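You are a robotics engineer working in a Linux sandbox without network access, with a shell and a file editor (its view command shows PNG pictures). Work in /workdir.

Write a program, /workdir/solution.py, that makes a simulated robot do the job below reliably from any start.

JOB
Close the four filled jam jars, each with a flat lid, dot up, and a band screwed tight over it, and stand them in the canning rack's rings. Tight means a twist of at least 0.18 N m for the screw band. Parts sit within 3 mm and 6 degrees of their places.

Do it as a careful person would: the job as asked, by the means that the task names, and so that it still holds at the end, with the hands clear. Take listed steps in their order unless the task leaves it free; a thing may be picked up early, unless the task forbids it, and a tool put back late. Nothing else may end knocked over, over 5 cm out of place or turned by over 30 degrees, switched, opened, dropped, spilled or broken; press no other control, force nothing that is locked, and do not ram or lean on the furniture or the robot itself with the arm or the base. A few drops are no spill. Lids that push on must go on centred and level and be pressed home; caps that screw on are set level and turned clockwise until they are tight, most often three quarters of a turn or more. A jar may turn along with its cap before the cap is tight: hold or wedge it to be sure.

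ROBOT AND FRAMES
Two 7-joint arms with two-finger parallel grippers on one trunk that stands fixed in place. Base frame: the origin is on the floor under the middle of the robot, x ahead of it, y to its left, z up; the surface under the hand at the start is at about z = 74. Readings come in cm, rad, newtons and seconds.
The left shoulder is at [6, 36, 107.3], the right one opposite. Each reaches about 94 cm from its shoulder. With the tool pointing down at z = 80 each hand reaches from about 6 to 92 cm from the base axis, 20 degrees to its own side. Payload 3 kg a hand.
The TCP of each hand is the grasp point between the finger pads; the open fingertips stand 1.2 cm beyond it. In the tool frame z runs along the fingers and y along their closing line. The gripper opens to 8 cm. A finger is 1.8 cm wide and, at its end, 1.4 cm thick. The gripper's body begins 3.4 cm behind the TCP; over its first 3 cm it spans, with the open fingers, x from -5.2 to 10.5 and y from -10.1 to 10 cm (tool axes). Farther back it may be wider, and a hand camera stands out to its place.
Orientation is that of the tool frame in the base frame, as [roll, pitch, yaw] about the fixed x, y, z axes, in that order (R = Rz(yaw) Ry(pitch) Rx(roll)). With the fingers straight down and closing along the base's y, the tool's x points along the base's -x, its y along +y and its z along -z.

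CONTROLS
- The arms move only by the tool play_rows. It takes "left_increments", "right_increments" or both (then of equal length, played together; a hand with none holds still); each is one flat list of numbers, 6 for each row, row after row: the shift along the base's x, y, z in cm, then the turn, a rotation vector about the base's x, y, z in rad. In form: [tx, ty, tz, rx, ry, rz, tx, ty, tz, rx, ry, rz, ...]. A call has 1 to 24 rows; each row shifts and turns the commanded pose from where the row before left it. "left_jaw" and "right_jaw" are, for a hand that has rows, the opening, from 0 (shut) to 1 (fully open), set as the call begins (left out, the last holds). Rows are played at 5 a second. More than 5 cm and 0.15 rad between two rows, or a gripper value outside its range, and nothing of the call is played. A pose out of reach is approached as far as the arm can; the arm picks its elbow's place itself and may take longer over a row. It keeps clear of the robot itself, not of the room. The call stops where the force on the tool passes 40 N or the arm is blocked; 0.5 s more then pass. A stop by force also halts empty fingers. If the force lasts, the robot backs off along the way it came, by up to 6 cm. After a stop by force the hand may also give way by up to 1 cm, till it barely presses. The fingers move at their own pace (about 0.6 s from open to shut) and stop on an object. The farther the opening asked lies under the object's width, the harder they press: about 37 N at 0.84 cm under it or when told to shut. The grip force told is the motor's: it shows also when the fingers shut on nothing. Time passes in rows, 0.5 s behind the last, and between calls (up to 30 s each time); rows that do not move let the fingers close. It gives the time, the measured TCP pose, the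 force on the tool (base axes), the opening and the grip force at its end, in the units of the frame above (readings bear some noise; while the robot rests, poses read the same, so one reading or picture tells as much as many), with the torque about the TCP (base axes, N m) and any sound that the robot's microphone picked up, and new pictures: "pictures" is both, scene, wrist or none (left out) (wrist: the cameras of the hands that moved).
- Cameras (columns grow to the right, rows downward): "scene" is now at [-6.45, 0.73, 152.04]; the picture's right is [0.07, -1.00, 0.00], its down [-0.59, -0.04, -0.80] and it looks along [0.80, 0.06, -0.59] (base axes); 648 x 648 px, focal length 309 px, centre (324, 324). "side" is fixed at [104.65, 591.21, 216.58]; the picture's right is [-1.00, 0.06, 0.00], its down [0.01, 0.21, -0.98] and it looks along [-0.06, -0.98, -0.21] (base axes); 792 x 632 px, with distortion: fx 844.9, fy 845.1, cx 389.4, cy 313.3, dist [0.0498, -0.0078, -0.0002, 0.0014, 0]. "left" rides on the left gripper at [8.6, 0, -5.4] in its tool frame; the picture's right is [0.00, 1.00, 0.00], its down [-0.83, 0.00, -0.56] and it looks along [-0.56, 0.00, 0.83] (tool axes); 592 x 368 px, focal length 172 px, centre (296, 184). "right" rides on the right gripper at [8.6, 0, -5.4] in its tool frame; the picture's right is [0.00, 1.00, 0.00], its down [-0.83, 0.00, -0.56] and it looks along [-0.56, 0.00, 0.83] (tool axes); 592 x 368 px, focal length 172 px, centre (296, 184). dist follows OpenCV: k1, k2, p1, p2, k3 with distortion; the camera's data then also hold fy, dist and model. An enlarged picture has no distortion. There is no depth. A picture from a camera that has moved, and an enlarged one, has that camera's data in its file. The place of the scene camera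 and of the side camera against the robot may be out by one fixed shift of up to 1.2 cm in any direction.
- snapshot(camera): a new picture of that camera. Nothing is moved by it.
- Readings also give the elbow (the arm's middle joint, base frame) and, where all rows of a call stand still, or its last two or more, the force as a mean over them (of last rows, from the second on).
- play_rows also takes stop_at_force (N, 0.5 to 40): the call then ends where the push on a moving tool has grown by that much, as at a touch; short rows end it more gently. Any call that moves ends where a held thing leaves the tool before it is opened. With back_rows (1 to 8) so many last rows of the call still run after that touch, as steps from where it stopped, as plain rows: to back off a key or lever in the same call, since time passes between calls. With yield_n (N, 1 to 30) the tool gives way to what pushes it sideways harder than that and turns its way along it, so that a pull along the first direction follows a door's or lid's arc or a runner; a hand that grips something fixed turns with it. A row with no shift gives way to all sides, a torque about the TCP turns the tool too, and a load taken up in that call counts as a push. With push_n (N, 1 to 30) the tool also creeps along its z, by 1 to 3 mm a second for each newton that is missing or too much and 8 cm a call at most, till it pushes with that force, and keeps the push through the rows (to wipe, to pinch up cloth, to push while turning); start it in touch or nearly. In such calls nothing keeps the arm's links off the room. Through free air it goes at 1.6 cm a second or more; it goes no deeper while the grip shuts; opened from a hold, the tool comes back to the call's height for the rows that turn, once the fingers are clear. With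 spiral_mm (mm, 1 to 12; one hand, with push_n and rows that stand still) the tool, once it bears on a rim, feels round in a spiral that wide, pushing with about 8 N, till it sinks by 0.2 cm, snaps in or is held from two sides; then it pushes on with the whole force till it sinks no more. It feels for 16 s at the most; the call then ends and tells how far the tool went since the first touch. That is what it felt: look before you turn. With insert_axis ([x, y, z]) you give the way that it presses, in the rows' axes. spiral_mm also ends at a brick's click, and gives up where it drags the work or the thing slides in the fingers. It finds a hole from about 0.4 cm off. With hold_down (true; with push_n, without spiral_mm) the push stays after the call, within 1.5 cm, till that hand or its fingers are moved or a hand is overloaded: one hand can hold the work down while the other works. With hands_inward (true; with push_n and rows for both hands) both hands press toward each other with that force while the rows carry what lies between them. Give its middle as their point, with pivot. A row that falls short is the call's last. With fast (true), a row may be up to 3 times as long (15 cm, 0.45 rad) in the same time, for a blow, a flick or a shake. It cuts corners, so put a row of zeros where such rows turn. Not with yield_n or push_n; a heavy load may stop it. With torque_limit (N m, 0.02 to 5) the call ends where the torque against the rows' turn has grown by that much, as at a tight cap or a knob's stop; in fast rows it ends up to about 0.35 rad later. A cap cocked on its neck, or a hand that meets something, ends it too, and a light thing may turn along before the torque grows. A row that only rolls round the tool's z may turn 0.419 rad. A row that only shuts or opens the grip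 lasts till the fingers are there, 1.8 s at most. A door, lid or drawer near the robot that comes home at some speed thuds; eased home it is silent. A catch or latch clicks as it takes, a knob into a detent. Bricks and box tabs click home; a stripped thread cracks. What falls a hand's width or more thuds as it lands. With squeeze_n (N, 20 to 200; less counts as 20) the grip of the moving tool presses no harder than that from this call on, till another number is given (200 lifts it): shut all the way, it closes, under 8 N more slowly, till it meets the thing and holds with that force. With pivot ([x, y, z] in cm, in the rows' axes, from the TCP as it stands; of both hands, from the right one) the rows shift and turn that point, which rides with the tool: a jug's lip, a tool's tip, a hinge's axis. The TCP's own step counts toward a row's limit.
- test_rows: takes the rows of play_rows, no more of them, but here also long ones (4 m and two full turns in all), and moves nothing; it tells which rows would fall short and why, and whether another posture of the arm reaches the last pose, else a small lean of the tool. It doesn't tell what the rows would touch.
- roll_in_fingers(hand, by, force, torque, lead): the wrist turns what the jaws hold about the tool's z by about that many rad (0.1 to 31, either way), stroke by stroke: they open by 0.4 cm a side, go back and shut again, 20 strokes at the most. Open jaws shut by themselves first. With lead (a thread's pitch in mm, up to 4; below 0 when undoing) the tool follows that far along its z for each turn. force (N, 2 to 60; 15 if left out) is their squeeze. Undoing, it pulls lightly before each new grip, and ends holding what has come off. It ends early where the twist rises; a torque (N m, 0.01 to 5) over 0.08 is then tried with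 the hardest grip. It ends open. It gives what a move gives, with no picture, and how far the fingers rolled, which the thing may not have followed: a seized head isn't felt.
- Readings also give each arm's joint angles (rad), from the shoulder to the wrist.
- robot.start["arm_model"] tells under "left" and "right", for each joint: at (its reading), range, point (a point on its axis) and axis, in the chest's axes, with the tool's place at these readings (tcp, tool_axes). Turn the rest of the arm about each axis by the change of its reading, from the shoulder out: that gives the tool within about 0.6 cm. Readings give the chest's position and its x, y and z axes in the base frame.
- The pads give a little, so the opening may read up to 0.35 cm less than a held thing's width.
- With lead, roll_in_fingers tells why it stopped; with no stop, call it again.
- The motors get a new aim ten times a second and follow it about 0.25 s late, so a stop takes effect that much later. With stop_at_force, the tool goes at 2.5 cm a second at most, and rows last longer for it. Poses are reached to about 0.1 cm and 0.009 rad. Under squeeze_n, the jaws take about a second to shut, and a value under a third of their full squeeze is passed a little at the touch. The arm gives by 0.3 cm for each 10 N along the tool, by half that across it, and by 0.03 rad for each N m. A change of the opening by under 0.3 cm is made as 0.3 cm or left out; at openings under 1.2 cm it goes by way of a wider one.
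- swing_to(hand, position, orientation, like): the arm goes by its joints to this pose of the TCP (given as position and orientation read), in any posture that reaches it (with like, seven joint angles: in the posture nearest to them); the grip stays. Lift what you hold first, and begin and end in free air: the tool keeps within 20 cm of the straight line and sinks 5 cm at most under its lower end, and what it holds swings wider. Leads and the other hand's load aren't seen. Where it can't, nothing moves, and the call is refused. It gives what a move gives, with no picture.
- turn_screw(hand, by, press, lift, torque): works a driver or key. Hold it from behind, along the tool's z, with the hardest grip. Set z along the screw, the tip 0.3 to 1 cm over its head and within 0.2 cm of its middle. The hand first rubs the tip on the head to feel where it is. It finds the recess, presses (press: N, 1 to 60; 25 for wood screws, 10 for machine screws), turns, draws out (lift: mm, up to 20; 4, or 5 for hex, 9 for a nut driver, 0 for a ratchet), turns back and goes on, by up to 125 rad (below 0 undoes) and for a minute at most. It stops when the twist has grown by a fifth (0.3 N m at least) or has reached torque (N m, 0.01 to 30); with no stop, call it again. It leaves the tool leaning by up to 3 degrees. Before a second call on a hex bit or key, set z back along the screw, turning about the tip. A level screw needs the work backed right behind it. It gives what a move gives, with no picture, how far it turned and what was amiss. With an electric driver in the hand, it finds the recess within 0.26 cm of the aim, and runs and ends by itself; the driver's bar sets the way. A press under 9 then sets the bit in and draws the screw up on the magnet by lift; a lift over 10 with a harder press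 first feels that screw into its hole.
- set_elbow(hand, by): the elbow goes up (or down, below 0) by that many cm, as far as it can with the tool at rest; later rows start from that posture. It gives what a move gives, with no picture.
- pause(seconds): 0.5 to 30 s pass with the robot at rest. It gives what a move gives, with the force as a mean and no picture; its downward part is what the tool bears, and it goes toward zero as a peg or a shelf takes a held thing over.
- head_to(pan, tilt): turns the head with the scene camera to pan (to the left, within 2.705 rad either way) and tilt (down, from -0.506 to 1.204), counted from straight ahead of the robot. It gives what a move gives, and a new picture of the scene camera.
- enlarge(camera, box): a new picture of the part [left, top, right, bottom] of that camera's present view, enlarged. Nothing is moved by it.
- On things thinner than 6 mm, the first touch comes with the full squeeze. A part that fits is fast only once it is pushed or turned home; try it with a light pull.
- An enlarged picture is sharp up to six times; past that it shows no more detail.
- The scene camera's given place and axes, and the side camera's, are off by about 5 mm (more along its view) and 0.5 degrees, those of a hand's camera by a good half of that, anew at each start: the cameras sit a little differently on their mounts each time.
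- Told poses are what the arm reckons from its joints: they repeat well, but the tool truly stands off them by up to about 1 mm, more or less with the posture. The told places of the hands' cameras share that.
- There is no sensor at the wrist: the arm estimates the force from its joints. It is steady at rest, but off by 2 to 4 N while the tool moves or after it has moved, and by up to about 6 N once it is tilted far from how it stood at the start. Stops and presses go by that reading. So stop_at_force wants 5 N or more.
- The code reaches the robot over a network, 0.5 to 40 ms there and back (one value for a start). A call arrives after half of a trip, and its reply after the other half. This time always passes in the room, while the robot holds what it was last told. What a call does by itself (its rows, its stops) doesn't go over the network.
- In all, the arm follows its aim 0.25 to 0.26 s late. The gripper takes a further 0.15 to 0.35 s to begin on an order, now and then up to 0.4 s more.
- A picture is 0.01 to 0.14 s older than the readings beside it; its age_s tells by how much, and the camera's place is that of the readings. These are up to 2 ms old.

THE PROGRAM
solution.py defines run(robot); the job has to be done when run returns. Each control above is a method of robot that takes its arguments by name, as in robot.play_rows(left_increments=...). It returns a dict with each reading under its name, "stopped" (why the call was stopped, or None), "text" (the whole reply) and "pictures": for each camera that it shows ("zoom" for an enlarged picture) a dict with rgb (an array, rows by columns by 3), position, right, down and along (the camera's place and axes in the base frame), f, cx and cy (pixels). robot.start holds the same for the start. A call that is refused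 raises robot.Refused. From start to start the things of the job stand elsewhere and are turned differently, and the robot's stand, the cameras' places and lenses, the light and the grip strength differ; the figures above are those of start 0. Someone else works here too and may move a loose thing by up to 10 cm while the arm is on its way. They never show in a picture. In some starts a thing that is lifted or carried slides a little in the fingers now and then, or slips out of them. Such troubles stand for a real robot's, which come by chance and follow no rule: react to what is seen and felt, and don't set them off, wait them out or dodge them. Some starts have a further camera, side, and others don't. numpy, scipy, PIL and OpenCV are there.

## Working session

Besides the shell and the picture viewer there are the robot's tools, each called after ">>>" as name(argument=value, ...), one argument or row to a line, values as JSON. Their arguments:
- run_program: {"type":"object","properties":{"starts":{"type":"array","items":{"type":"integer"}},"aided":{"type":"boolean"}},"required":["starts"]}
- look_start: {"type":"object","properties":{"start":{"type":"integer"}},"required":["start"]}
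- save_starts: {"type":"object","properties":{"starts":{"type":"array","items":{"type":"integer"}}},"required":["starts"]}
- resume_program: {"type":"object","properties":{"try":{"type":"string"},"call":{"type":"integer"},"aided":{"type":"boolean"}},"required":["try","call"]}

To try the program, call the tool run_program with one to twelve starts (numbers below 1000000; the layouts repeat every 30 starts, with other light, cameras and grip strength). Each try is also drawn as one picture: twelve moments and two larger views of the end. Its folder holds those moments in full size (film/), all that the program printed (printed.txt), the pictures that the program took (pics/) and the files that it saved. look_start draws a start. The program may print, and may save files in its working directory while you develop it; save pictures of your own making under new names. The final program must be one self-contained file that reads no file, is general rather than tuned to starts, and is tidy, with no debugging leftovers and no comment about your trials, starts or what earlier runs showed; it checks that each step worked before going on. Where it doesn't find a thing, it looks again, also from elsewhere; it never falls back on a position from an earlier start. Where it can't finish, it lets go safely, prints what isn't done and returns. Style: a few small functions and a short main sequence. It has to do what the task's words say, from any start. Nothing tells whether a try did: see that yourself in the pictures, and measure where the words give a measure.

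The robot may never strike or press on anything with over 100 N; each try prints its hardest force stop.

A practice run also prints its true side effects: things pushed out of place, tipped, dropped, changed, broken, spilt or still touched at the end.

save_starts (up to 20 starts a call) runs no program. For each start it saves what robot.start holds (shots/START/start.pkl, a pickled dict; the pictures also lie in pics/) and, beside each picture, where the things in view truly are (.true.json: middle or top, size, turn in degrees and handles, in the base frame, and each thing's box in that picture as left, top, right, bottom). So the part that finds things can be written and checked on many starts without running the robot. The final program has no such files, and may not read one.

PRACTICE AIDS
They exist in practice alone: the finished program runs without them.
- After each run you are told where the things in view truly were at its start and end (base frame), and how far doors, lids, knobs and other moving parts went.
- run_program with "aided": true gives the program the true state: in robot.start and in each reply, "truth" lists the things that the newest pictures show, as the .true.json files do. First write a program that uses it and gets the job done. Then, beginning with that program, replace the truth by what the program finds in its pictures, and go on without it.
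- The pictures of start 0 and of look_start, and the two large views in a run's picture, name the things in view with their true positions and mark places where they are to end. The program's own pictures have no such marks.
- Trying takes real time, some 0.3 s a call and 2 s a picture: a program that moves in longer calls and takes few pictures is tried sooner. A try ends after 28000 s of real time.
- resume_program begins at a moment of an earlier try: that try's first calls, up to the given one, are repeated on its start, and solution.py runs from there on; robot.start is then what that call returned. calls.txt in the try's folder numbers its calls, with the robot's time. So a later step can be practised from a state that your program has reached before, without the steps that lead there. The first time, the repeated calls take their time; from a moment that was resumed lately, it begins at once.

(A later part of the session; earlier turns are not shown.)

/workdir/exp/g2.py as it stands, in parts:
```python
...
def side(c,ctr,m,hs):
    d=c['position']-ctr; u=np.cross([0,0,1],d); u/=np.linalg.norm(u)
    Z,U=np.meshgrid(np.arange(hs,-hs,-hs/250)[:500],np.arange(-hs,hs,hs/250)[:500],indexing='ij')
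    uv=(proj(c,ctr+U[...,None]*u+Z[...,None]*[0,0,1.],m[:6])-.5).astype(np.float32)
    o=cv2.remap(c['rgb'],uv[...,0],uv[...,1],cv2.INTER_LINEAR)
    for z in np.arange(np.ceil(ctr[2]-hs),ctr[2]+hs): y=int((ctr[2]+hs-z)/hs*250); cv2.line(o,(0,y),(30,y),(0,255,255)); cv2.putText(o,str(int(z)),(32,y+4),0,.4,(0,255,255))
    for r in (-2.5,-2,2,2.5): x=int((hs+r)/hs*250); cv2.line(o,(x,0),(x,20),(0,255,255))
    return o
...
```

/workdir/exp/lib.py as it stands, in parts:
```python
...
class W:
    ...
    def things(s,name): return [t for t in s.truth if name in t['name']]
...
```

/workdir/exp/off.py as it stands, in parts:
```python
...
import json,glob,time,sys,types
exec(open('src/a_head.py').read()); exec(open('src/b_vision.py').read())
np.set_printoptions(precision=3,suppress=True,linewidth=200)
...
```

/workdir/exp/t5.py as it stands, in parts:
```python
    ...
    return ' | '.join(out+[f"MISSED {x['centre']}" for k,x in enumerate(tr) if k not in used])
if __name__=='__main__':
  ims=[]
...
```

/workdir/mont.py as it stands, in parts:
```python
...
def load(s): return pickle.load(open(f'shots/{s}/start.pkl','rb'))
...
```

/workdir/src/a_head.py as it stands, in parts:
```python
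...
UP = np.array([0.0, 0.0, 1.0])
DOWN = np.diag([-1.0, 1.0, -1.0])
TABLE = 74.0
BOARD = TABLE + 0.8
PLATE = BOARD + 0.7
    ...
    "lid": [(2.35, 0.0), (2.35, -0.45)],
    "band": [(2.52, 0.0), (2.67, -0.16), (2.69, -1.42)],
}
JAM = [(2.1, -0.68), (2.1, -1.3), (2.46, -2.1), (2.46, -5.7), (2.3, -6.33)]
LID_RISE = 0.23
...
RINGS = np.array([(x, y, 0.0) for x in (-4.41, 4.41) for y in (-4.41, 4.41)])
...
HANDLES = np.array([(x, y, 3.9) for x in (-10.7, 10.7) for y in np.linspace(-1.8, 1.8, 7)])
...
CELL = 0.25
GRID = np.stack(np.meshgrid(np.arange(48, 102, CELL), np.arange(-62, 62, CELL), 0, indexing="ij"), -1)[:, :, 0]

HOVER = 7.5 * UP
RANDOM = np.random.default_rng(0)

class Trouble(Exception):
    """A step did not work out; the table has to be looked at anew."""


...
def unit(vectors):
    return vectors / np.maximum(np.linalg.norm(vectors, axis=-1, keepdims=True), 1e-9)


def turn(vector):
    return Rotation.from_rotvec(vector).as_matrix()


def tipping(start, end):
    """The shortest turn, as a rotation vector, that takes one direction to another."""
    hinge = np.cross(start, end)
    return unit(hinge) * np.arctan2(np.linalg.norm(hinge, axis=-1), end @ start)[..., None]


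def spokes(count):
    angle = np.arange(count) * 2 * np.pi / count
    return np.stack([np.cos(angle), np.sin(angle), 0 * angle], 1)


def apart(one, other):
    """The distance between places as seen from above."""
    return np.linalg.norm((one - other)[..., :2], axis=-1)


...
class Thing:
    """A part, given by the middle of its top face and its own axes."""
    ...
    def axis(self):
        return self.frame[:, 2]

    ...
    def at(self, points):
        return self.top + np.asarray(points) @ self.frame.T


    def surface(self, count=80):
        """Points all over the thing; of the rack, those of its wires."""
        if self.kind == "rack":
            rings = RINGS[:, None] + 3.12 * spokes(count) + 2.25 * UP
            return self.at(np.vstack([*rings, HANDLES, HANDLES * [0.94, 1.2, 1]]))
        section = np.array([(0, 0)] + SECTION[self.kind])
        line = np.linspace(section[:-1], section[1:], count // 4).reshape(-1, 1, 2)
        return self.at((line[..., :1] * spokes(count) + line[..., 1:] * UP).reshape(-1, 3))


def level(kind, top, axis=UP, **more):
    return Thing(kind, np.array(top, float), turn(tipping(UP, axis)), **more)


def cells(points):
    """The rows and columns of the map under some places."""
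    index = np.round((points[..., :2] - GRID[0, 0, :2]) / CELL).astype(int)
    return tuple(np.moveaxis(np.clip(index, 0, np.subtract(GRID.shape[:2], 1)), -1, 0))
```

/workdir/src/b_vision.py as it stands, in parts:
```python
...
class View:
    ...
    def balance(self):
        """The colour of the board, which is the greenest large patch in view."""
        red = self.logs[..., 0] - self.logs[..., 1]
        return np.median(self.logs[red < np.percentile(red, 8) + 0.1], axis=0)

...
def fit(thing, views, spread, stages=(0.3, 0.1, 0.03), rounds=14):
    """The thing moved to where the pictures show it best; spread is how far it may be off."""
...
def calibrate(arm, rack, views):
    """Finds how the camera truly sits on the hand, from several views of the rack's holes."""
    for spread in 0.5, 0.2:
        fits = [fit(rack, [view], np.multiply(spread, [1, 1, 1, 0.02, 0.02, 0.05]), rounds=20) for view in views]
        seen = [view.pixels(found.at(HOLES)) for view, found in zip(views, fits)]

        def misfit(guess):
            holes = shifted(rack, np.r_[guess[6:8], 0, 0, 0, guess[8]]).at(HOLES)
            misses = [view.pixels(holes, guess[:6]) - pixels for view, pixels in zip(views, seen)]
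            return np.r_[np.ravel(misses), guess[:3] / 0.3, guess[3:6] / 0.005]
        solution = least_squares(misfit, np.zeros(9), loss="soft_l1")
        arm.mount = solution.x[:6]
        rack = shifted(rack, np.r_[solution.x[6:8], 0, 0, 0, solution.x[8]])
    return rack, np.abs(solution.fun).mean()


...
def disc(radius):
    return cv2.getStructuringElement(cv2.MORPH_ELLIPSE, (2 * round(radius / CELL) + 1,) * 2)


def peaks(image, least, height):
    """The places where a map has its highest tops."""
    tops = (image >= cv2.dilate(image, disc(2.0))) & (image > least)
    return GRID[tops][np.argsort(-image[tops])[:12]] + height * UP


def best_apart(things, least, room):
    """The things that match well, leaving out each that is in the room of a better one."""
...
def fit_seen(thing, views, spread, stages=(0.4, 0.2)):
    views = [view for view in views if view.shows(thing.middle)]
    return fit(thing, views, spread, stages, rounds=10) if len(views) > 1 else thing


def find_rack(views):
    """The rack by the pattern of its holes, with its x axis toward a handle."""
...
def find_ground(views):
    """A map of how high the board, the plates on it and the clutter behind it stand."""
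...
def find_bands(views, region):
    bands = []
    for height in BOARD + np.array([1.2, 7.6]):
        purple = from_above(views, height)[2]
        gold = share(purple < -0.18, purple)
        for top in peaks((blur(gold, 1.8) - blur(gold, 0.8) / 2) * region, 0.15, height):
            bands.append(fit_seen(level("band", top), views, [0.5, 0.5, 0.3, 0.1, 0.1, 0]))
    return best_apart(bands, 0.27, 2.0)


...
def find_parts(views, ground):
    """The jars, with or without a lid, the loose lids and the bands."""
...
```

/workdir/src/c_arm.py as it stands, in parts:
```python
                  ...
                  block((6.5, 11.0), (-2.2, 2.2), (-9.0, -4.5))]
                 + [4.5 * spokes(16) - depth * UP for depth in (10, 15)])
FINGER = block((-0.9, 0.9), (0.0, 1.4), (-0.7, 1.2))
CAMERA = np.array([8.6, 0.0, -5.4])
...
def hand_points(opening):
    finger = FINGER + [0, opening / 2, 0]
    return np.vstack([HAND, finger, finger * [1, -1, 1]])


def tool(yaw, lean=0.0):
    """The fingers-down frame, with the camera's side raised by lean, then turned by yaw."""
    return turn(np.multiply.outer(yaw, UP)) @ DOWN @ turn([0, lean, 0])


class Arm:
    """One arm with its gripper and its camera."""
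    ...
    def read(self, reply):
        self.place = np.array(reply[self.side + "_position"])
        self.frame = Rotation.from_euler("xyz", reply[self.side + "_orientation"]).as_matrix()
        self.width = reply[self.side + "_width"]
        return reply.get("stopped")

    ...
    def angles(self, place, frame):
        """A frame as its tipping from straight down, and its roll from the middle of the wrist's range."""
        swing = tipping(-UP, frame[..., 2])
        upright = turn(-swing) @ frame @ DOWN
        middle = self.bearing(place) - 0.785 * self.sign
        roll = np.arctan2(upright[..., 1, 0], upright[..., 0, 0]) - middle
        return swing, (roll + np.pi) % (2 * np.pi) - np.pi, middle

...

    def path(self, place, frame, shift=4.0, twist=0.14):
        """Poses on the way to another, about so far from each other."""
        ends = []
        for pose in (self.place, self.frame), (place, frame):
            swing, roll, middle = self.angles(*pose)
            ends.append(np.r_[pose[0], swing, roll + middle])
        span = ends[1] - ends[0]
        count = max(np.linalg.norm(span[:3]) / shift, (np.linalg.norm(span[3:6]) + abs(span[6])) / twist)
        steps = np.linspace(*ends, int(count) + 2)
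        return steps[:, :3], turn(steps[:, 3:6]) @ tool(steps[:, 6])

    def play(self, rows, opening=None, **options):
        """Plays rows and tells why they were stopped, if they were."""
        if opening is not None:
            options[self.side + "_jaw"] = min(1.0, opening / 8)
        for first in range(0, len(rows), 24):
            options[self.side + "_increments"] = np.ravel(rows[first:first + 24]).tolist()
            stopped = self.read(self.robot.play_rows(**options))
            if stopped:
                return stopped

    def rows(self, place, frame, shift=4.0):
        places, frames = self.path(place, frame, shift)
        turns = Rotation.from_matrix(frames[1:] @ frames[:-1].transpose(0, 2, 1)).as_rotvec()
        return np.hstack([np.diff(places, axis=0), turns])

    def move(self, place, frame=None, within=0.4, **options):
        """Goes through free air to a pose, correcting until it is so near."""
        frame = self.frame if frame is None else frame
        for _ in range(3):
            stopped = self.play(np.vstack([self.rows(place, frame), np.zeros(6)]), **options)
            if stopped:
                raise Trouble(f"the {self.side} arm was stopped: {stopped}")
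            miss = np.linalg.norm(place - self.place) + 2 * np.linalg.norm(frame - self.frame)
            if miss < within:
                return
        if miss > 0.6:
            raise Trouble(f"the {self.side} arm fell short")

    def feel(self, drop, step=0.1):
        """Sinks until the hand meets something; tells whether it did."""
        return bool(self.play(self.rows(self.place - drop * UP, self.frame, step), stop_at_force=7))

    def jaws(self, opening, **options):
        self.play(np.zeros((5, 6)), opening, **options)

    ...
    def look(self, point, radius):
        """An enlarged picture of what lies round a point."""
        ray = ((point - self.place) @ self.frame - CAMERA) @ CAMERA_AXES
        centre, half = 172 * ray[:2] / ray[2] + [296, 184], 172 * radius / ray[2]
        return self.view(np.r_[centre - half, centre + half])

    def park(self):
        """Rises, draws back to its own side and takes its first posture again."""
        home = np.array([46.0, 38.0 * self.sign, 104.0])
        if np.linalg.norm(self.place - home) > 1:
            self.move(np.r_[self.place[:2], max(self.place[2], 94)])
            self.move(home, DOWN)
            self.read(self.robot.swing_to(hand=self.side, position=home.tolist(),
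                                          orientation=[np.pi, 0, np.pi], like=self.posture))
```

View /workdir/v/a.png

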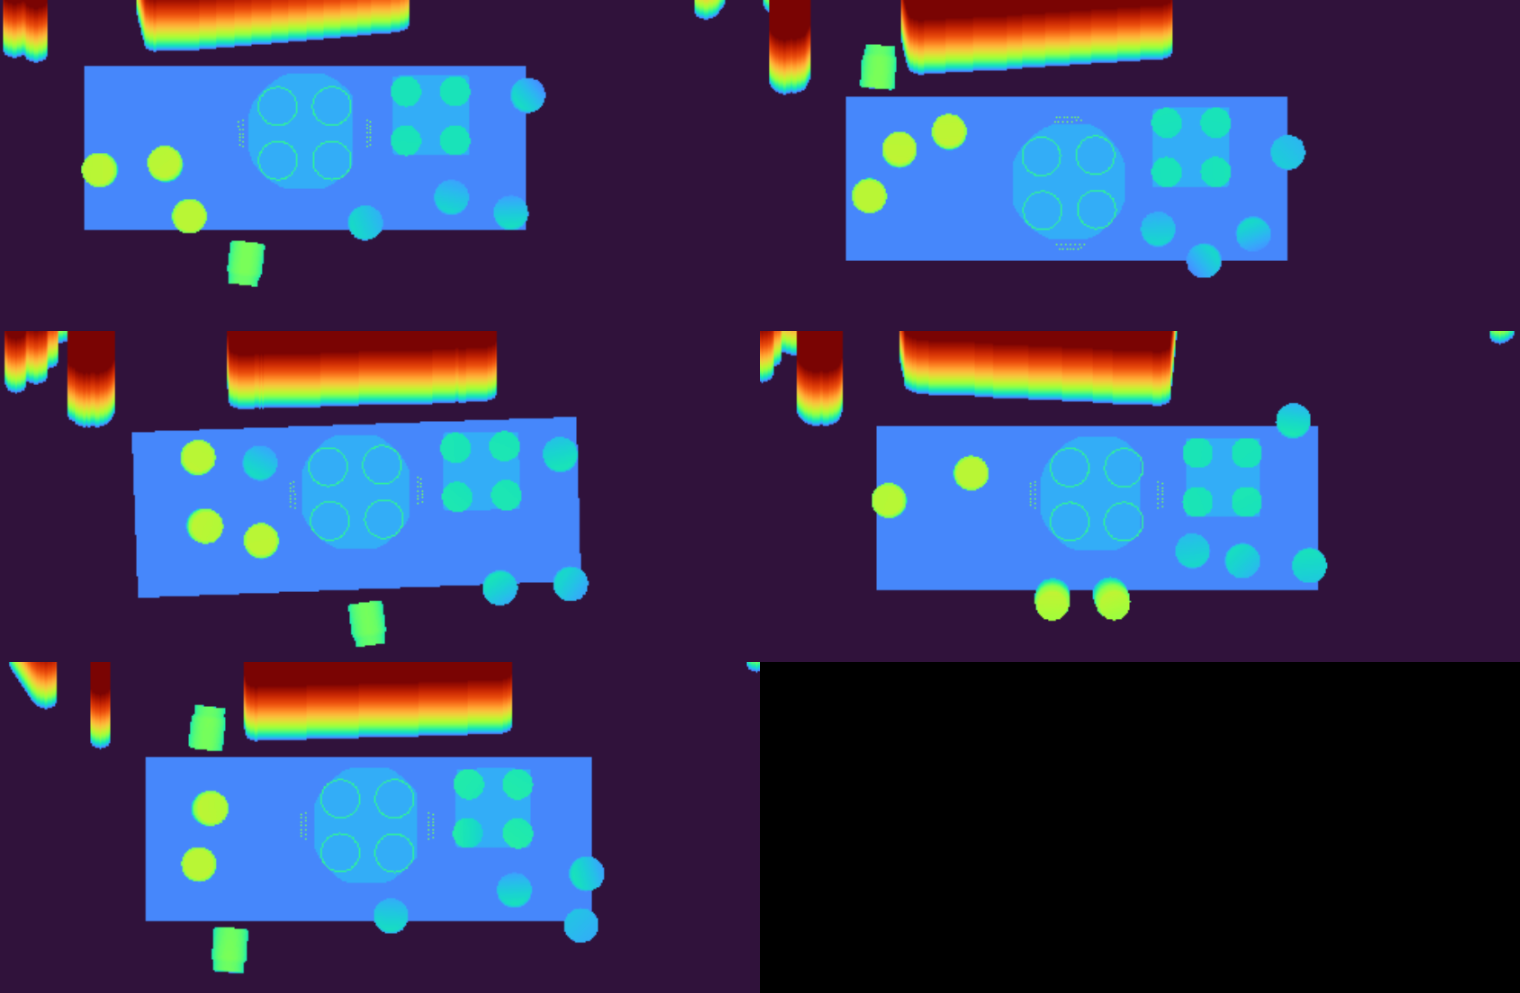

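```bash
cd /workdir && python3 - <<'E'
s=open('src/b_vision.py').read()
s=s.replace('''            bands.append(fit_seen(level("band", top), views, [0.5, 0.5, 0.3, 0.1, 0.1, 0]))
    return best_apart(bands, 0.27, 2.0)''','''            bands.append(fit_seen(level("band", top), views, [0.5, 0.5, 0.3, 0, 0, 0]))
    return best_apart(bands, 0.22, 2.0)''')
open('src/b_vision.py','w').write(s)
s=open('src/c_arm.py').read()
s=s.replace("for depth in (10, 15)])","for depth in (10, 15, 21)])")
a=s.index('    def path(self'); b=s.index('    def play(self')
s=s[:a]+'''    def path(self, start, end, shift=4.0, twist=0.14):
        """Poses on the way from one to another, about so far from each other."""
        ends = []
        for pose in start, end:
            swing, roll, middle = self.angles(*pose)
            ends.append(np.r_[pose[0], swing, roll + middle])
        span = ends[1] - ends[0]
        count = max(np.linalg.norm(span[:3]) / shift, (np.linalg.norm(span[3:6]) + abs(span[6])) / twist)
        steps = np.linspace(*ends, int(count) + 2)
        return steps[:, :3], turn(steps[:, 3:6]) @ tool(steps[:, 6])

    def rows(self, *way):
        places, frames = self.path(*way)
        turns = Rotation.from_matrix(frames[1:] @ frames[:-1].transpose(0, 2, 1)).as_rotvec()
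        return np.hstack([np.diff(places, axis=0), turns])

    def reaches(self, *poses):
        """Asks the robot whether the arm gets through these poses."""
        rows = np.vstack([self.rows(*leg, 20, 0.7) for leg in zip((self.pose,) + poses, poses)])
        try:
            reply = self.robot.test_rows(**{self.side + "_increments": rows.ravel().tolist()})
        except self.robot.Refused:
            return False
        return "fall short" not in reply["text"]

'''+s[b:]
a=s.index('    def rows(self, place, frame, shift=4.0):'); b=s.index('    def move(self')
s=s[:a]+s[b:]
s=s.replace('self.rows(place, frame), np.zeros(6)','self.rows(self.pose, (place, frame)), np.zeros(6)')
s=s.replace('''        return bool(self.play(self.rows(self.place - drop * UP, self.frame, step), stop_at_force=7))''','''        rows = self.rows(self.pose, (self.place - drop * UP, self.frame), 0.1)
        return bool(self.play(rows, stop_at_force=7))''').replace('def feel(self, drop, step=0.1)','def feel(self, drop)')
s=s.replace('''        self.width = reply[''','''        self.pose = self.place, self.frame
        self.width = reply[''')
s=s.replace('''    def park(self):''','''    def locate(self, thing, spread, others=()):
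        """Looks closely at a thing where it is thought to be; gives it as it is seen, and the view."""
        view = self.look(thing.middle, PARTS[thing.kind].size)
        seen = fit(thing, [view, *others], spread)
        if fit(seen, [view], spread, ()).match < PARTS[thing.kind].sure:
            raise Trouble(f"a {thing.kind} is not where it was")
        return seen, view

    def held(self):
        """The thing in the fingers, where it is now."""
        return replace(self.load, top=self.place + self.frame @ self.load.top, frame=self.frame @ self.load.frame)

    def hold(self, thing):
        self.load = replace(thing, top=(thing.top - self.place) @ self.frame, frame=self.frame.T @ thing.frame)

    def scan(self, offset):
        """Three views of its side of the table."""
        views = []
        for eye, frame in ((50, 24, 112), DOWN), ((75, 38, 115), tool(np.pi, 0.35)), ((75, 12, 115), tool(np.pi, 0.35)):
            self.move(np.multiply(eye, [1, self.sign, 1]) + offset - frame @ CAMERA, frame)
            views.append(self.view([96, 0, 496, 248]))
        if self.green is None:
            self.green = views[-1].balance()
        self.park()
        return views

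    def circle(self, point):
        """Four views of a point from different sides."""
        views, bearing = [], self.bearing(point)
        for aside, lean, roll, distance in (0, 0.5, 2.9, 20), (0, 0.5, 1.3, 20), (0, 0.5, -0.3, 20), (0.5, 0.3, 1.5, 16):
            outward = bearing + aside * self.sign
            frame = turn([lean * np.sin(outward), -lean * np.cos(outward), 0]) @ tool(bearing - roll * self.sign)
            self.move(point - distance * frame[:, 2], frame)
            views.append(self.look(point, 9.5))
        self.park()
        return views

    def park(self):''')
open('src/c_arm.py','w').write(s)
s=open('src/a_head.py').read()
s=s.replace('''

class Trouble(''','''

@dataclass(frozen=True)
class Part:
    """How a kind of part is looked at and held."""
    size: float             # half the width of a close picture
    sure: float             # the least match that counts as seen
    width: float = 0.0      # between the pads
    depth: float = 0.0      # of the pads' touch under its top
    back: tuple = (0, 0)    # of the TCP behind that touch, upright and on top of that when leaning
    give: float = 0.0       # how much higher it may be gripped
    skew: float = 0.0       # how far the closing line may be from level
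    squeeze: float = 0.0
    leans: tuple = ()


PARTS = {
    "jar": Part(5.5, 0.25, 5.35, 2.5, (0.3, 0.7), 0.4, 0.1, 35,
                (0, 0.15, 0.3, 0.45, 0.6, 0.8, 1.05, -0.25, -0.45, -0.6)),
    "lid": Part(3.2, 0.6, 4.62, 0.22, (0.82, 0), 0.0, 0.3, 20, (0, 0.15, 0.3, 0.45, 0.6)),
    "band": Part(3.8, 0.45, 5.3, 0.55, (0.6, 0), 0.5, 0.32, 25, (0, 0.15, 0.3, 0.45, 0.6)),
    "hole": Part(3.0, 0.5),
}


class Trouble(''',1)
open('src/a_head.py','w').write(s)
E
cat > src/d_bench.py <<'E'

# ------------------------------------------------------------------ planning

@dataclass
class Plan:
    """Which arm takes a thing in which pose, and in which pose it leaves it at its goal."""
    score: float
    arm: Arm
    thing: Thing
    goal: Thing
    take: tuple
    give: tuple


def gaps(points, heights):
    """For each set of points, how far it stays over a map of heights."""
    return (points[..., 2] - heights[cells(points)]).min(-1)


def best_grip(arm, thing, lean, maps):
    """The best pose round a thing with the tool leaning so far from its axis, and its score."""
    part = PARTS[thing.kind]
    yaws = np.arctan2(thing.axis[1], thing.axis[0]) + np.arange(36) * np.pi / 18
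    frames = turn(tipping(UP, thing.axis)) @ tool(yaws, lean)
    depth = part.depth if np.cos(lean) > 0 else 6.8 - part.depth
    places = thing.top - depth * thing.axis - np.dot(part.back, [1, abs(np.sin(lean))]) * frames[..., 2]
    points = places[:, None] + hand_points(part.width + 1.4) @ frames.transpose(0, 2, 1)
    room = np.array([gaps(points, heights) for heights in maps])
    lift = np.clip(0.2 - room[0], 0, part.give)
    room = (room + lift > 0.1).sum(0)
    spare, skew = arm.spare(places, frames), abs(frames[:, 2, 1])
    score = (room + np.minimum(spare, 2) - 2 * lift - 4 * skew - 4 * (1 + frames[:, 2, 2])
             - 0.1 * abs(arm.angles(places, frames)[1]) - 0.15 * (lean != 0) - 0.5 * (lean < 0))
    score[(room == 0) | (spare < 0.3) | (skew > part.skew)] = -np.inf
    best = score.argmax()
    return score[best], (places[best] + lift[best] * UP, frames[best])


class Bench:
    """The two arms and what is known of the table."""

    def __init__(self, robot):
        self.arms = [Arm(robot, side) for side in ("left", "right")]
        self.calibrated = False
        self.rack, self.ground, self.things = None, None, []

    def survey(self):
        """Finds everything anew, each time from slightly different places."""
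        for arm in self.arms:
            arm.park()
        offset = RANDOM.uniform(-2.5, 2.5, 3)
        views = [view for arm in self.arms for view in arm.scan(offset)]
        if not self.calibrated:
            rack = find_rack(views)
            if rack.match < 0.2 or max(calibrate(arm, rack, arm.circle(rack.top)) for arm in self.arms) > 1.5:
                raise Trouble("the rack was not seen well")
            self.calibrated = True
        self.rack, self.ground = find_rack(views), find_ground(views)
        self.things = find_parts(views, self.ground)

    def all(self, kind):
        return [thing for thing in self.things if thing.kind == kind]

    def on(self, place, kind):
        """The thing of a kind that is at a place, if any."""
        return next((thing for thing in self.all(kind) if apart(thing.top, place) < 1.2), None)

    def note(self, old, new):
        self.things = [thing for thing in self.things if thing is not old] + [new]
        return new

    def maps(self, margins, *without):
        """Maps of heights with everything widened by a margin, leaving out what is at some things."""
        heights = self.ground.copy()
        for thing in self.things + [self.rack]:
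            if all(apart(thing.top, other.top) > 1.2 for other in without):
                points = thing.surface()
                np.maximum.at(heights, cells(points), points[:, 2] + 0.3 + 0.4 * thing.lidded)
        return [cv2.dilate(heights, disc(margin)) for margin in margins]

    def spots(self, jar):
        """A map of how good each place of the board is for closing a jar, and one of the room there."""
        heights, tall = self.maps((0, 5.2), jar)
        room = CELL * cv2.distanceTransform(np.uint8(heights == np.float32(BOARD)), cv2.DIST_L2, 5)
        reach = np.sort([apart(GRID, arm.shoulder) for arm in self.arms], axis=0)
        worth = room / (room + 3) * 6 - np.maximum(reach[0] - 73, 0) / 4 - np.maximum(reach[1] - 78, 0) / 5
        return np.float32(worth * (room > 3.1) * (tall < 80) * (reach[0] < 76) * (reach[1] < 85)), room

    def plan(self, thing, goals, leans=None):
        """The best way to take a thing to one of some goals, or None."""
        plans, maps = [], self.maps(MARGINS, thing)
        goal_maps = [self.maps(MARGINS, thing, goal) for goal in goals]
        for arm in self.arms:
            for lean in leans or PARTS[thing.kind].leans:
                score, take = best_grip(arm, thing, lean, maps)
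                for goal, there in zip(goals, goal_maps) if score > -np.inf else ():
                    more, give = best_grip(arm, goal, lean, there)
                    plans.append(Plan(score + more + goal.match, arm, thing, goal, take, give))
        for plan in sorted(plans, key=lambda plan: -plan.score)[:10]:
            over = [(place + HOVER, frame) for place, frame in (plan.take, plan.give)]
            if plan.score > -np.inf and plan.arm.reaches(over[0], plan.take, over[1], plan.give):
                return plan

    def travel(self, arm, place, frame):
        """Goes to a pose, or as far over it as it takes to pass over all that is on the way."""
        for other in self.arms:
            if other is not arm:
                other.park()
        points = np.vstack([hand_points(arm.width)] + ([arm.load.surface(16)] if arm.load else []))
        places, frames = arm.path((np.r_[arm.place[:2], place[2]], arm.frame), (place, frame), 1.0)
        swept = places[:, None] + points @ frames.transpose(0, 2, 1)
        height = place[2] + max(0, 0.7 - gaps(swept, self.maps([1.5])[0]).min())
        if arm.place[2] < height - 0.3:
            arm.move(np.r_[arm.place[:2], height])
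        arm.move(np.r_[place[:2], height], frame)
E
sed -i 's/^HOVER = 7.5 \* UP/MARGINS = (0.25, 0.75, 1.5)\nHOVER = 7.5 * UP/' src/a_head.py
sed -i 's/    return rack, np.abs(solution.fun).mean()/    return np.abs(solution.fun).mean()/; s/"""Finds how the camera truly sits on the hand, from several views of the rack.s holes."""/"""Finds how the camera sits on the hand from views of the rack; gives the misfit in pixels."""/' src/b_vision.py
cat > src/e_job.py <<'E'

# ----------------------------------------------------------------- the steps

ANY_WAY = [0.4, 0.4, 0.3, 0.12, 0.12, 0.0]
IN_PLANE = [0.3, 0.3, 0.0, 0.0, 0.0, 0.0]


def settled(thing):
    """A thing that is seen to be nearly upright, or nearly lying, taken as quite so."""
    if abs(thing.axis[2]) < 0.2:
        return replace(thing, frame=turn(tipping(UP, unit(thing.axis * [1, 1, 0]))))
    return replace(thing, frame=np.eye(3)) if thing.tilt < 0.1 else thing


def pick(bench, plan, goals, leans):
    """Looks at a thing from two places and grips it; gives the plan as it then stands."""
    views = []
    for aside in 5, 0:
        arm, (place, frame) = plan.arm, plan.take
        bench.travel(arm, place + HOVER + aside * unit((arm.shoulder - place) * [1, 1, 0]), frame)
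        spread = np.r_[ANY_WAY[:5], 0.1 * (plan.thing.tilt > 1)]
        thing, view = arm.locate(plan.thing, spread, views)
        views.append(view)
        plan = bench.plan(bench.note(plan.thing, settled(thing)), goals, leans)
        if plan is None:
            raise Trouble(f"there is no room to grip a {thing.kind}")
    arm, (place, frame), part = plan.arm, plan.take, PARTS[plan.thing.kind]
    bench.travel(arm, place + HOVER, frame)
    arm.move(place + HOVER / 2, frame, opening=part.width + 1.4, stop_at_force=15)
    arm.move(place, frame, 0.1, stop_at_force=15)
    arm.jaws(0, squeeze_n=part.squeeze)
    if abs(arm.width - part.width) > 0.3:
        raise Trouble(f"the fingers missed a {plan.thing.kind}")
    arm.hold(plan.thing)
    arm.origin = arm.pose
    bench.things.remove(plan.thing)
    return plan


def put(bench, plan, mark):
    """Lines the held thing up with its goal, which goes with a mark, and sets it down by touch."""
    arm, (place, frame), goal = plan.arm, plan.give, plan.goal
    bench.travel(arm, place + HOVER - 12 * max(0, frame[2, 0]) * unit(frame[:, 0] * [1, 1, 0]), frame)
    if mark:
        goal = replace(goal, top=goal.top + arm.locate(mark, IN_PLANE)[0].top - mark.top)
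    arm.hold(arm.locate(arm.held(), [0.3, 0.3, 0.3, 0.06, 0.06, 0.06])[0])
    frame = turn(tipping(arm.held().axis, goal.axis)) @ arm.frame
    place = goal.top - frame @ arm.load.top
    bench.travel(arm, place + HOVER, frame)
    arm.move(place + 3.0 * UP, frame, 0.08, stop_at_force=15)
    arm.move(place + 1.2 * UP, frame, 0.05, stop_at_force=15)
    if not arm.feel(1.9) or arm.place[2] > place[2] + 0.35:
        raise Trouble(f"a {goal.kind} did not come to rest at its height")
    release(arm)
    return bench.note(None, goal)


def release(arm):
    arm.jaws(arm.width + 1.4)
    arm.load = None
    arm.move(arm.place + HOVER)


def carry(bench, things, goals, mark=lambda goal: None, leans=None):
    """Takes the thing that is best to get at to one of the goals; gives it as it is left there."""
    plans = [bench.plan(thing, goals, leans) for thing in things]
    if not any(plans):
        return None
    plan = max(filter(None, plans), key=lambda plan: plan.score - 0.1 * apart(plan.thing.top, bench.rack.top))
    plan = pick(bench, plan, goals, leans)
    return put(bench, plan, mark(plan.goal))


def stand(bench, jars):
    """Stands one of the jars where both hands get at it."""
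    for jar in jars:
        worth = bench.spots(jar)[0]
        if jar.tilt < 0.12 and worth[cells(jar.top)] > worth.max() - 0.5:
            return jar
    goals = [level("jar", top, match=worth[cells(top)], lidded=jar.lidded) for top in peaks(worth, 0.1, BOARD + 6.8)[:4]]
    return carry(bench, jars, goals)
E
echo
```

```text
(no output)
```

```bash
cd /workdir && python3 - <<'E'
s=open('src/a_head.py').read()
s=s.replace('''    "band": [(2.52, 0.0), (2.67, -0.16), (2.69, -1.42)],
''','''    "band": [(2.52, 0.0), (2.67, -0.16), (2.69, -1.42)],
    "ring": [(3.0, 2.25), (3.25, 2.25)],
''').replace('"hole": Part','"ring": Part')
s=s.replace('''"""Points all over the thing; of the rack, those of its wires."""''','''"""Points all over the thing; of the rack, those of its handles."""''')
s=s.replace('''            rings = RINGS[:, None] + 3.12 * spokes(count) + 2.25 * UP
            return self.at(np.vstack([*rings, HANDLES, HANDLES * [0.94, 1.2, 1]]))''','''            return self.at(np.vstack([HANDLES, HANDLES * [0.94, 1.2, 1]]))''')
open('src/a_head.py','w').write(s)
s=open('src/d_bench.py').read()
s=s.replace('''    score: float
    arm: Arm
    thing: Thing
    goal: Thing
    take: tuple
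    give: tuple
''','''    score: float
    arm: Arm
    thing: Thing
    take: tuple
    goal: Thing
    give: tuple
''')
s=s.replace('''        self.things = find_parts(views, self.ground)
''','''        self.things = find_parts(views, self.ground) + [level("ring", top) for top in self.rack.at(RINGS)]
''')
s=s.replace('''    def plan(self, thing, goals, leans=None):''','''    def plan(self, thing, goals):''')
s=s.replace('''            for lean in leans or PARTS[thing.kind].leans:''','''            for lean in PARTS[thing.kind].leans if goals[0].tilt < 1 else FOOT_LEANS:''')
s=s.replace('Plan(score + more + goal.match, arm, thing, goal, take, give)','Plan(score + more + goal.match, arm, thing, take, goal, give)')
s=s.replace('''        plans, maps = [], self.maps(MARGINS, thing)
''','''        if not goals:
            return None
        plans, maps = [], self.maps(MARGINS, thing)
''')
open('src/d_bench.py','w').write(s)
s=open('src/a_head.py').read()
s=s.replace('''    "ring": Part(3.0, 0.5),
}
''','''    "ring": Part(3.0, 0.5),
}
FOOT_LEANS = (1.9, 2.1, 2.3, 2.5)   # for a lying jar that is taken by its foot
''')
open('src/a_head.py','w').write(s)
E
cat > src/e_job.py <<'E'

# ----------------------------------------------------------------- the steps

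def settled(thing):
    """A thing that is seen to be nearly upright, or nearly lying, taken as quite so."""
    if abs(thing.axis[2]) < 0.2:
        return replace(thing, frame=turn(tipping(UP, unit(thing.axis * [1, 1, 0]))))
    return replace(thing, frame=np.eye(3)) if thing.tilt < 0.1 else thing


def pick(bench, plan, goals):
    """Looks at a thing from two places and grips it; gives the plan as it then stands."""
    views = []
    for aside in 5, 0:
        arm, (place, frame) = plan.arm, plan.take
        bench.travel(arm, place + HOVER + aside * unit((arm.shoulder - place) * [1, 1, 0]), frame)
        thing, view = arm.locate(plan.thing, ANY_WAY, views)
        views.append(view)
        plan = bench.plan(bench.note(plan.thing, settled(thing)), goals)
        if plan is None:
            raise Trouble(f"there is no room to grip a {thing.kind}")
    arm, (place, frame), part = plan.arm, plan.take, PARTS[plan.thing.kind]
    bench.travel(arm, place + HOVER, frame)
    arm.move(place + HOVER / 2, frame, opening=part.width + 1.4, stop_at_force=15)
    arm.move(place, frame, 0.1, stop_at_force=15)
    arm.jaws(0, squeeze_n=part.squeeze)
    if abs(arm.width - part.width) > 0.3:
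        raise Trouble(f"the fingers missed a {plan.thing.kind}")
    arm.hold(plan.thing)
    arm.origin = arm.pose
    bench.things.remove(plan.thing)
    return plan


def put(bench, plan):
    """Lines the held thing up with the jar or ring at its goal and sets it down by touch."""
    arm, (place, frame), goal = plan.arm, plan.give, plan.goal
    bench.travel(arm, place + HOVER - 12 * max(0, frame[2, 0]) * unit(frame[:, 0] * [1, 1, 0]), frame)
    base = bench.on(goal.top, "jar") or bench.on(goal.top, "ring")
    if base:
        base = bench.note(base, arm.locate(base, IN_PLANE)[0])
        goal = replace(goal, top=np.r_[base.top[:2], goal.top[2]])
    arm.hold(arm.locate(arm.held(), IN_HAND)[0])
    frame = turn(tipping(arm.held().axis, goal.axis)) @ arm.frame
    place = goal.top - frame @ arm.load.top
    bench.travel(arm, place + HOVER, frame)
    arm.move(place + 3.0 * UP, frame, 0.08, stop_at_force=15)
    arm.move(place + 1.2 * UP, frame, 0.05, stop_at_force=15)
    if not arm.feel(1.9) or arm.place[2] > place[2] + 0.35:
        raise Trouble(f"a {goal.kind} did not come to rest at its height")
    release(arm)
    return bench.note(None, goal)


def release(arm):
    arm.jaws(arm.width + 1.4)
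    arm.load = None
    arm.move(arm.place + HOVER)


def carry(bench, things, goals_for):
    """Takes the thing that is best to get at to one of its goals; gives it as it is left there, or None."""
    choices = [(bench.plan(thing, goals), goals) for thing in things for goals in [goals_for(thing)]]
    choices = [choice for choice in choices if choice[0]]
    if choices:
        best = max(choices, key=lambda choice: choice[0].score - 0.6 * apart(choice[0].thing.top, bench.rack.top))
        return put(bench, pick(bench, *best))


def stand(bench, jars):
    """Gets one of the jars upright to where both hands can work on it."""
    def upright(jar):
        worth = bench.spots(jar)[0]
        return [level("jar", top, match=worth[cells(top)], lidded=jar.lidded)
                for top in peaks(worth, 0.1, BOARD + 6.8)[:4]]

    def turned_round(jar):
        room = np.minimum(bench.spots(jar)[1], 7) - abs(GRID[..., 0] - 66) / 5 - abs(GRID[..., 1]) / 50
        return [level("jar", middle + 3.4 * axis, axis, lidded=jar.lidded)
                for middle in peaks(np.float32(room), 3.5, BOARD + 2.7)[:3] for axis in spokes(8)[2:7]]
    for jar in jars:
        worth = bench.spots(jar)[0]
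        if jar.tilt < 0.12 and worth[cells(jar.top)] > max(worth.max() - 0.6, 0):
            return bench.note(jar, level("jar", np.r_[jar.top[:2], BOARD + 6.8], lidded=jar.lidded))
    jar = carry(bench, jars, upright)
    if jar is None:
        lying = carry(bench, [jar for jar in jars if jar.tilt > 1], turned_round)
        jar = lying and carry(bench, [lying], upright)
    if jar is None:
        raise Trouble("no jar can be stood on a free spot")
    return jar


def cover(bench, jar, kind, rise):
    """Sets a lid or a band on the jar."""
    loose = [thing for thing in bench.all(kind) if not bench.on(thing.top, "jar")]
    if not carry(bench, loose, lambda _: [level(kind, jar.top + rise * UP)]):
        raise Trouble(f"there is no {kind} to be had")
    jar = bench.on(jar.top, "jar")
    return bench.note(jar, replace(jar, lidded=True))


def screw(arm, angle, count, limit):
    """Presses the band down and turns it clockwise; tells whether the twist reached the limit."""
    rows = np.vstack([np.zeros((3, 6)), np.tile([0, 0, 0, 0, 0, -angle / count], (count, 1))])
    return "torque" in (arm.play(rows, push_n=28, torque_limit=limit) or "")


def tighten(bench, jar):
    """Screws the band down stroke by stroke; the push keeps the jar from turning along."""
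    arm = min(bench.arms, key=lambda arm: apart(arm.shoulder, jar.top))
    frame = tool(arm.angles(jar.top, DOWN)[2] + 2.4)
    band, tight = bench.on(jar.top, "band"), False
    for _ in range(7):
        bench.travel(arm, jar.top + HOVER, frame)
        band = bench.note(band, arm.locate(band, [0.3, 0.3, 0.3, 0, 0, 0])[0])
        jar = bench.note(jar, arm.locate(jar, IN_PLANE)[0])
        if tight and band.top[2] < jar.top[2] + 0.6:
            return jar
        place = np.r_[jar.top[:2], band.top[2] - 0.4]
        arm.move(place + 2.5 * UP, frame, opening=6.8, stop_at_force=15)
        arm.move(place, frame, 0.05, stop_at_force=15)
        arm.jaws(0, squeeze_n=200)
        tight = screw(arm, 4.4, 21, 0.25) and screw(arm, 0.4, 8, 0.25)
        release(arm)
    raise Trouble("a band did not get tight")


def stow(bench, jar):
    """Stands the closed jar in a free ring; the far rings are filled first."""
    rings = [ring.top for ring in bench.all("ring") if not bench.on(ring.top, "jar")]
    goals = [level("jar", top + 6.8 * UP, match=top @ [0.5, 0.1, 0], lidded=True) for top in rings]
    bench.things.remove(bench.on(jar.top, "band"))
    if not carry(bench, [jar], lambda _: goals):
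        raise Trouble("no ring can be reached")


def finish_one(bench, jars):
    jar = stand(bench, [jar for jar in jars if jar.lidded] or jars)
    if not jar.lidded:
        jar = cover(bench, jar, "lid", LID_RISE)
    if not bench.on(jar.top, "band"):
        jar = cover(bench, jar, "band", 0.9)
    stow(bench, tighten(bench, jar))


def let_go(bench, arm):
    """Puts back what the hand still holds and rises clear."""
    if arm.load and arm.width > 4:
        place, frame = arm.origin
        bench.travel(arm, place + HOVER, frame)
        arm.move(place + 2 * UP, frame, 0.1, stop_at_force=15)
        arm.feel(2.5)
    release(arm)


def run(robot):
    bench = Bench(robot)
    for _ in range(14):
        try:
            bench.survey()
            done = [jar for jar in bench.all("jar")
                    if jar.lidded and bench.on(jar.top, "band") and bench.on(jar.top, "ring")]
            if len(done) == 4:
                print("All four jars are closed and stand in the rack.")
                return
            finish_one(bench, [jar for jar in bench.all("jar") if jar not in done])
        except (Trouble, robot.Refused) as trouble:
            print("Looking again:", trouble)
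            for arm in bench.arms:
                if arm.place[2] < 95:
                    let_go(bench, arm)
    print("Not done")
E
python3 - <<'E'
s=open('/workdir/src/a_head.py').read()
s=s.replace('MARGINS = ','''# How far a thing may be from where it is thought to be: three shifts, then three turns.
ANY_WAY = (0.4, 0.4, 0.3, 0.12, 0.12, 0.08)
IN_HAND = (0.3, 0.3, 0.3, 0.06, 0.06, 0.06)
IN_PLANE = (0.3, 0.3, 0.0, 0.0, 0.0, 0.0)

MARGINS = ''',1)
open('/workdir/src/a_head.py','w').write(s)
E
cat > exp/sim.py <<'E'
# dry run of the planner on all layouts, from the truth
import json,glob,time,sys,types,pickle,os
for f in 'a_head b_vision c_arm d_bench e_job'.split(): exec(open(f'src/{f}.py').read())
np.set_printoptions(precision=1,suppress=True,linewidth=200)
def truth(n):
    T={}
    for f in sorted(glob.glob(f'shots/{n}/pics/*.true.json')):
        for t in json.load(open(f))['things']: T[(t['name'],tuple(t['centre']))]=t
    return list(T.values())
SURV={6:36,19:49,25:55,14:44,28:58}
def world(n):
    T=truth(n); st=pickle.load(open(f'shots/{n}/start.pkl','rb'))
    b=Bench(types.SimpleNamespace(start=st))
    bd=[t for t in T if 'board' in t['name']][0]; rk=[t for t in T if 'rack' in t['name']][0]
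    B=turn(np.radians(bd['yaw']+90)*UP); c=np.array(bd['centre']); loc=(GRID-c)@B; half=np.array([13.25,36])
    on=(abs(loc[...,:2])<half).all(-1)
    b.rack=Thing('rack',np.r_[rk['centre'][:2],PLATE],turn(np.radians(rk['yaw'])*UP))
    lids=np.array([t['centre'] for t in T if 'jar lid' in t['name']])
    plates=(apart(GRID,b.rack.top)<9.5)|(abs((GRID-lids.mean(0))@B)[...,:2]<6.3).all(-1)
    ramp=np.clip(3*(loc[...,0]-15.2),0,27)*(loc[...,1]>-20)*(loc[...,1]<19)
    b.ground=np.float32(np.where(on,BOARD+.6*plates,TABLE+ramp))
    if n in SURV: b.ground=pickle.load(open(f'runs/014_start{SURV[n]}/survey.pkl','rb'))[0]
    for t in T:
        for kind,name,h in(('jar','jam jar',3.4),('lid','jar lid',.13),('band','band',.71)):
            if name in t['name']:
                p=np.array(t['centre']); l=(p-c)@B; k=np.argmax(abs(l[:2])-half); out=B[:,k]*np.sign(l[k]); a=np.radians(t['tilt'])
                axis=UP*np.cos(a)+out*np.sin(a); b.things.append(level(kind,p+h*axis,axis))
    b.things+=[level('ring',p) for p in b.rack.at(RINGS)]
    for a in b.arms: a.reaches=lambda *p:True
    return b
LOG=[]
def room(b,arm,pose,kind,*w):
    P=pose[0]+hand_points(PARTS[kind].width+1.4)@pose[1].T
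    return sum(gaps(P,m)>.1 for m in b.maps(MARGINS,*w))
def pick(b,plan,goals):
    lean=np.degrees(np.arccos(-plan.take[1][:,2]@plan.thing.axis))*np.sign(plan.take[1][:,0]@plan.thing.axis+1e-6)
    r=room(b,plan.arm,plan.take,plan.thing.kind,plan.thing),room(b,plan.arm,plan.give,plan.thing.kind,plan.thing,plan.goal)
    sp=min(plan.arm.spare(*plan.take),plan.arm.spare(*plan.give))
    LOG.append(f"{plan.thing.kind[0]}{plan.arm.side[0].upper()}{lean:.0f}"+(f"!{r[0]}{r[1]}" if min(r)<2 else '')+(f"s{sp:.1f}" if sp<1.5 else '')+(f"@{plan.goal.top[0]:.0f},{plan.goal.top[1]:.0f}" if plan.thing.kind=='jar' and not plan.thing.lidded else ''))
    b.things.remove(plan.thing); return plan
def put(b,plan): return b.note(None,plan.goal)
def tighten(b,jar): return jar
def one(n):
    b=world(n); LOG.clear(); t0=time.time()
    try:
        for k in range(4):
            finish_one(b,[j for j in b.all('jar') if not b.on(j.top,'ring')]); LOG.append('|')
    except Trouble as e: LOG.append('FAIL '+str(e)+' '+' '.join(f"{t.kind}{t.top}t{np.degrees(t.tilt):.0f}" for t in b.things if t.kind!='ring' and not b.on(t.top,'ring')))
    return f'{n} '+' '.join(LOG)+f' {time.time()-t0:.0f}s'
if __name__=='__main__':
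    from multiprocessing import Pool
    with Pool(2) as p:
        for r in p.imap(one,[int(a) for a in sys.argv[1:]] or range(30)): print(r,flush=True)
E
OMP_NUM_THREADS=1 OPENBLAS_NUM_THREADS=1 python3 exp/sim.py
```

```text
0 jL0@65,-14 lR9 bR0 jL0 | jL0@66,-0 lR17 bL9 jL9 | jL0@63,18 lL0 bR9 jL0 | jL0@66,-1 lL0 bR0 jL0 | 6s
1 lR9 bL0 jL9 | jL0@66,-11 lL0 bR0 jR-14 | jL0@66,14 lR0 bR0 jL0 | jL0@66,-11 lR0 bR26 jR0 | 5s
2 jL0@65,14 lR0 bR0 jL9 | jL-14@63,-7 lR0 bR17 jR9 | jL0@65,14 lR0 bR0 jR0 | jL0@65,-12 lR0 bR17 jR0 | 6s
3 jL0@66,14 lR0 bR0 jL9 | jL0@66,-11 lR0 bR0 jR9 | jL9@66,14 lR0 bR0 jL0 | jL0@66,-11 lR0 bR17 jR0 | 6s
4 jR0@64,16 lR0 bR0 jL0 | jL0@66,-6 lL0 bL0 jR17 | jL0@66,-14 lL0 bR0 jL0 | jL0@66,-6 lR17 bRnan jL0 | 6s
5 jR0@67,8 lR0 bR9 jR9 | jL0@64,1 lR0 bR17 jR0 | jL0@68,11 lR0 bR0 jR0 | jL0@65,4 lR0 bRnan jR0 | 6s
6 jL0@71,-4 lR0!13s0.3 bR17 jL9 | jL0@69,4 lR0 bR0 jL34 | jL60@70,-8 lL0 bR0 jL0 | jL0@70,0 lL0 bR17 jL0 | 6s
7 jL0@67,11 lR0 bL9 jL17 | jL0@65,-14 lR0 bR17 jR9 | jL0@67,12 lR0 bR0 jL0 | jL0@66,-15 lR0 bR0 jR0 | 7s
8 jL0@66,14 lR0 bL9 jL9 | jL-14@67,-12 lL0 bL17 jR-14 | jL0@66,14 lL0 bR9 jR0 | jL34@66,-12 lR0 bR0 jR0 | 6s
9 jL0@65,1 lR0 bL0 jL0 | jL0@64,-14 lR0 bR17 jL9 | jLnan@66,-1 lR17!13 bR17 jL0 | jL0@63,7 lL0 bR34 jR0 | 6s
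10 jL9@68,12 lR0 bR0 jL9 | jL0@64,-16 lR0 bR9 jR0 | jL0@68,12 lL0 bR17 jR0 | jL132@64,19 FAIL no jar can be stood on a free spot lid[ 82.  -19.5  76.8]t0 lid[ 82.  -27.5  76.8]t0 lid[ 74.  -27.5  76.8]t0 band[ 60.7 -38.6  76. ]t12 lid[67.5 12.  81.8]t0 jar[64.3 18.8 77.5]t90 6s
11 jL0@64,2 lR0 bL17 jL0 | jLnan@66,-7 lR0 bR0 jL9 | jL0@65,1 lR0 bR9 jL0 | jL0@66,-13 lR0 bRnan jL0 | 7s
12 jL0@66,-11 lR9 bR17 jL0 | jL0@66,-1 lR17 bL17 jL9 | jL0@63,17 lR0 bR0s1.4 jL0 | jL9@66,-1 lL0 bRnan jL0 | 6s
13 jLnan@66,14 lR0 bL9 jL9 | jL0@66,-11 lR0 bR9 jR9 | jL60@66,14 lR0 bR0 jL0 | jL0@66,-11 lR0 bR17 jR0 | 7s
14 jRnan@64,-2 lR0 bL17 jL0 | jL0@66,-9 lL0 bL17 jR17 | jL0@64,16 lR0 bR0 jL0 | jL0@66,-6 lL0 bR26 jL0 | 7s
15 jL0@66,-1 lR9 bL17 jL0 | jL0@66,-12 lL0 bR0 jL9 | jL9@66,-2 lR17 bR0 jL0 | jL0@64,6 lL0 bR9 jR0 | 6s/workdir/exp/sim.py:36: RuntimeWarning: invalid value encountered in arccos
  lean=np.degrees(np.arccos(-plan.take[1][:,2]@plan.thing.axis))*np.sign(plan.take[1][:,0]@plan.thing.axis+1e-6)
/workdir/exp/sim.py:36: RuntimeWarning: invalid value encountered in arccos
  lean=np.degrees(np.arccos(-plan.take[1][:,2]@plan.thing.axis))*np.sign(plan.take[1][:,0]@plan.thing.axis+1e-6)
multiprocessing.pool.RemoteTraceback: 
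"""
Traceback (most recent call last):
  File "/workdir/exp/sim.py", line 44, in one
    b=world(n); LOG.clear(); t0=time.time()
  File "/workdir/exp/sim.py", line 14, in world
    bd=[t for t in T if 'board' in t['name']][0]; rk=[t for t in T if 'rack' in t['name']][0]
       ~~~~~~~~~~~~~~~~~~~~~~~~~~~~~~~~~~~~~~^^^
IndexError: list index out of range
"""

The above exception was the direct cause of the following exception:

Traceback (most recent call last):
  File "/workdir/exp/sim.py", line 53, in <module>
    for r in p.imap(one,[int(a) for a in sys.argv[1:]] or range(30)): print(r,flush=True)
             ~~~~~~^^^^^^^^^^^^^^^^^^^^^^^^^^^^^^^^^^^^^^^^^^^^^^^^^
IndexError: list index out of range
```

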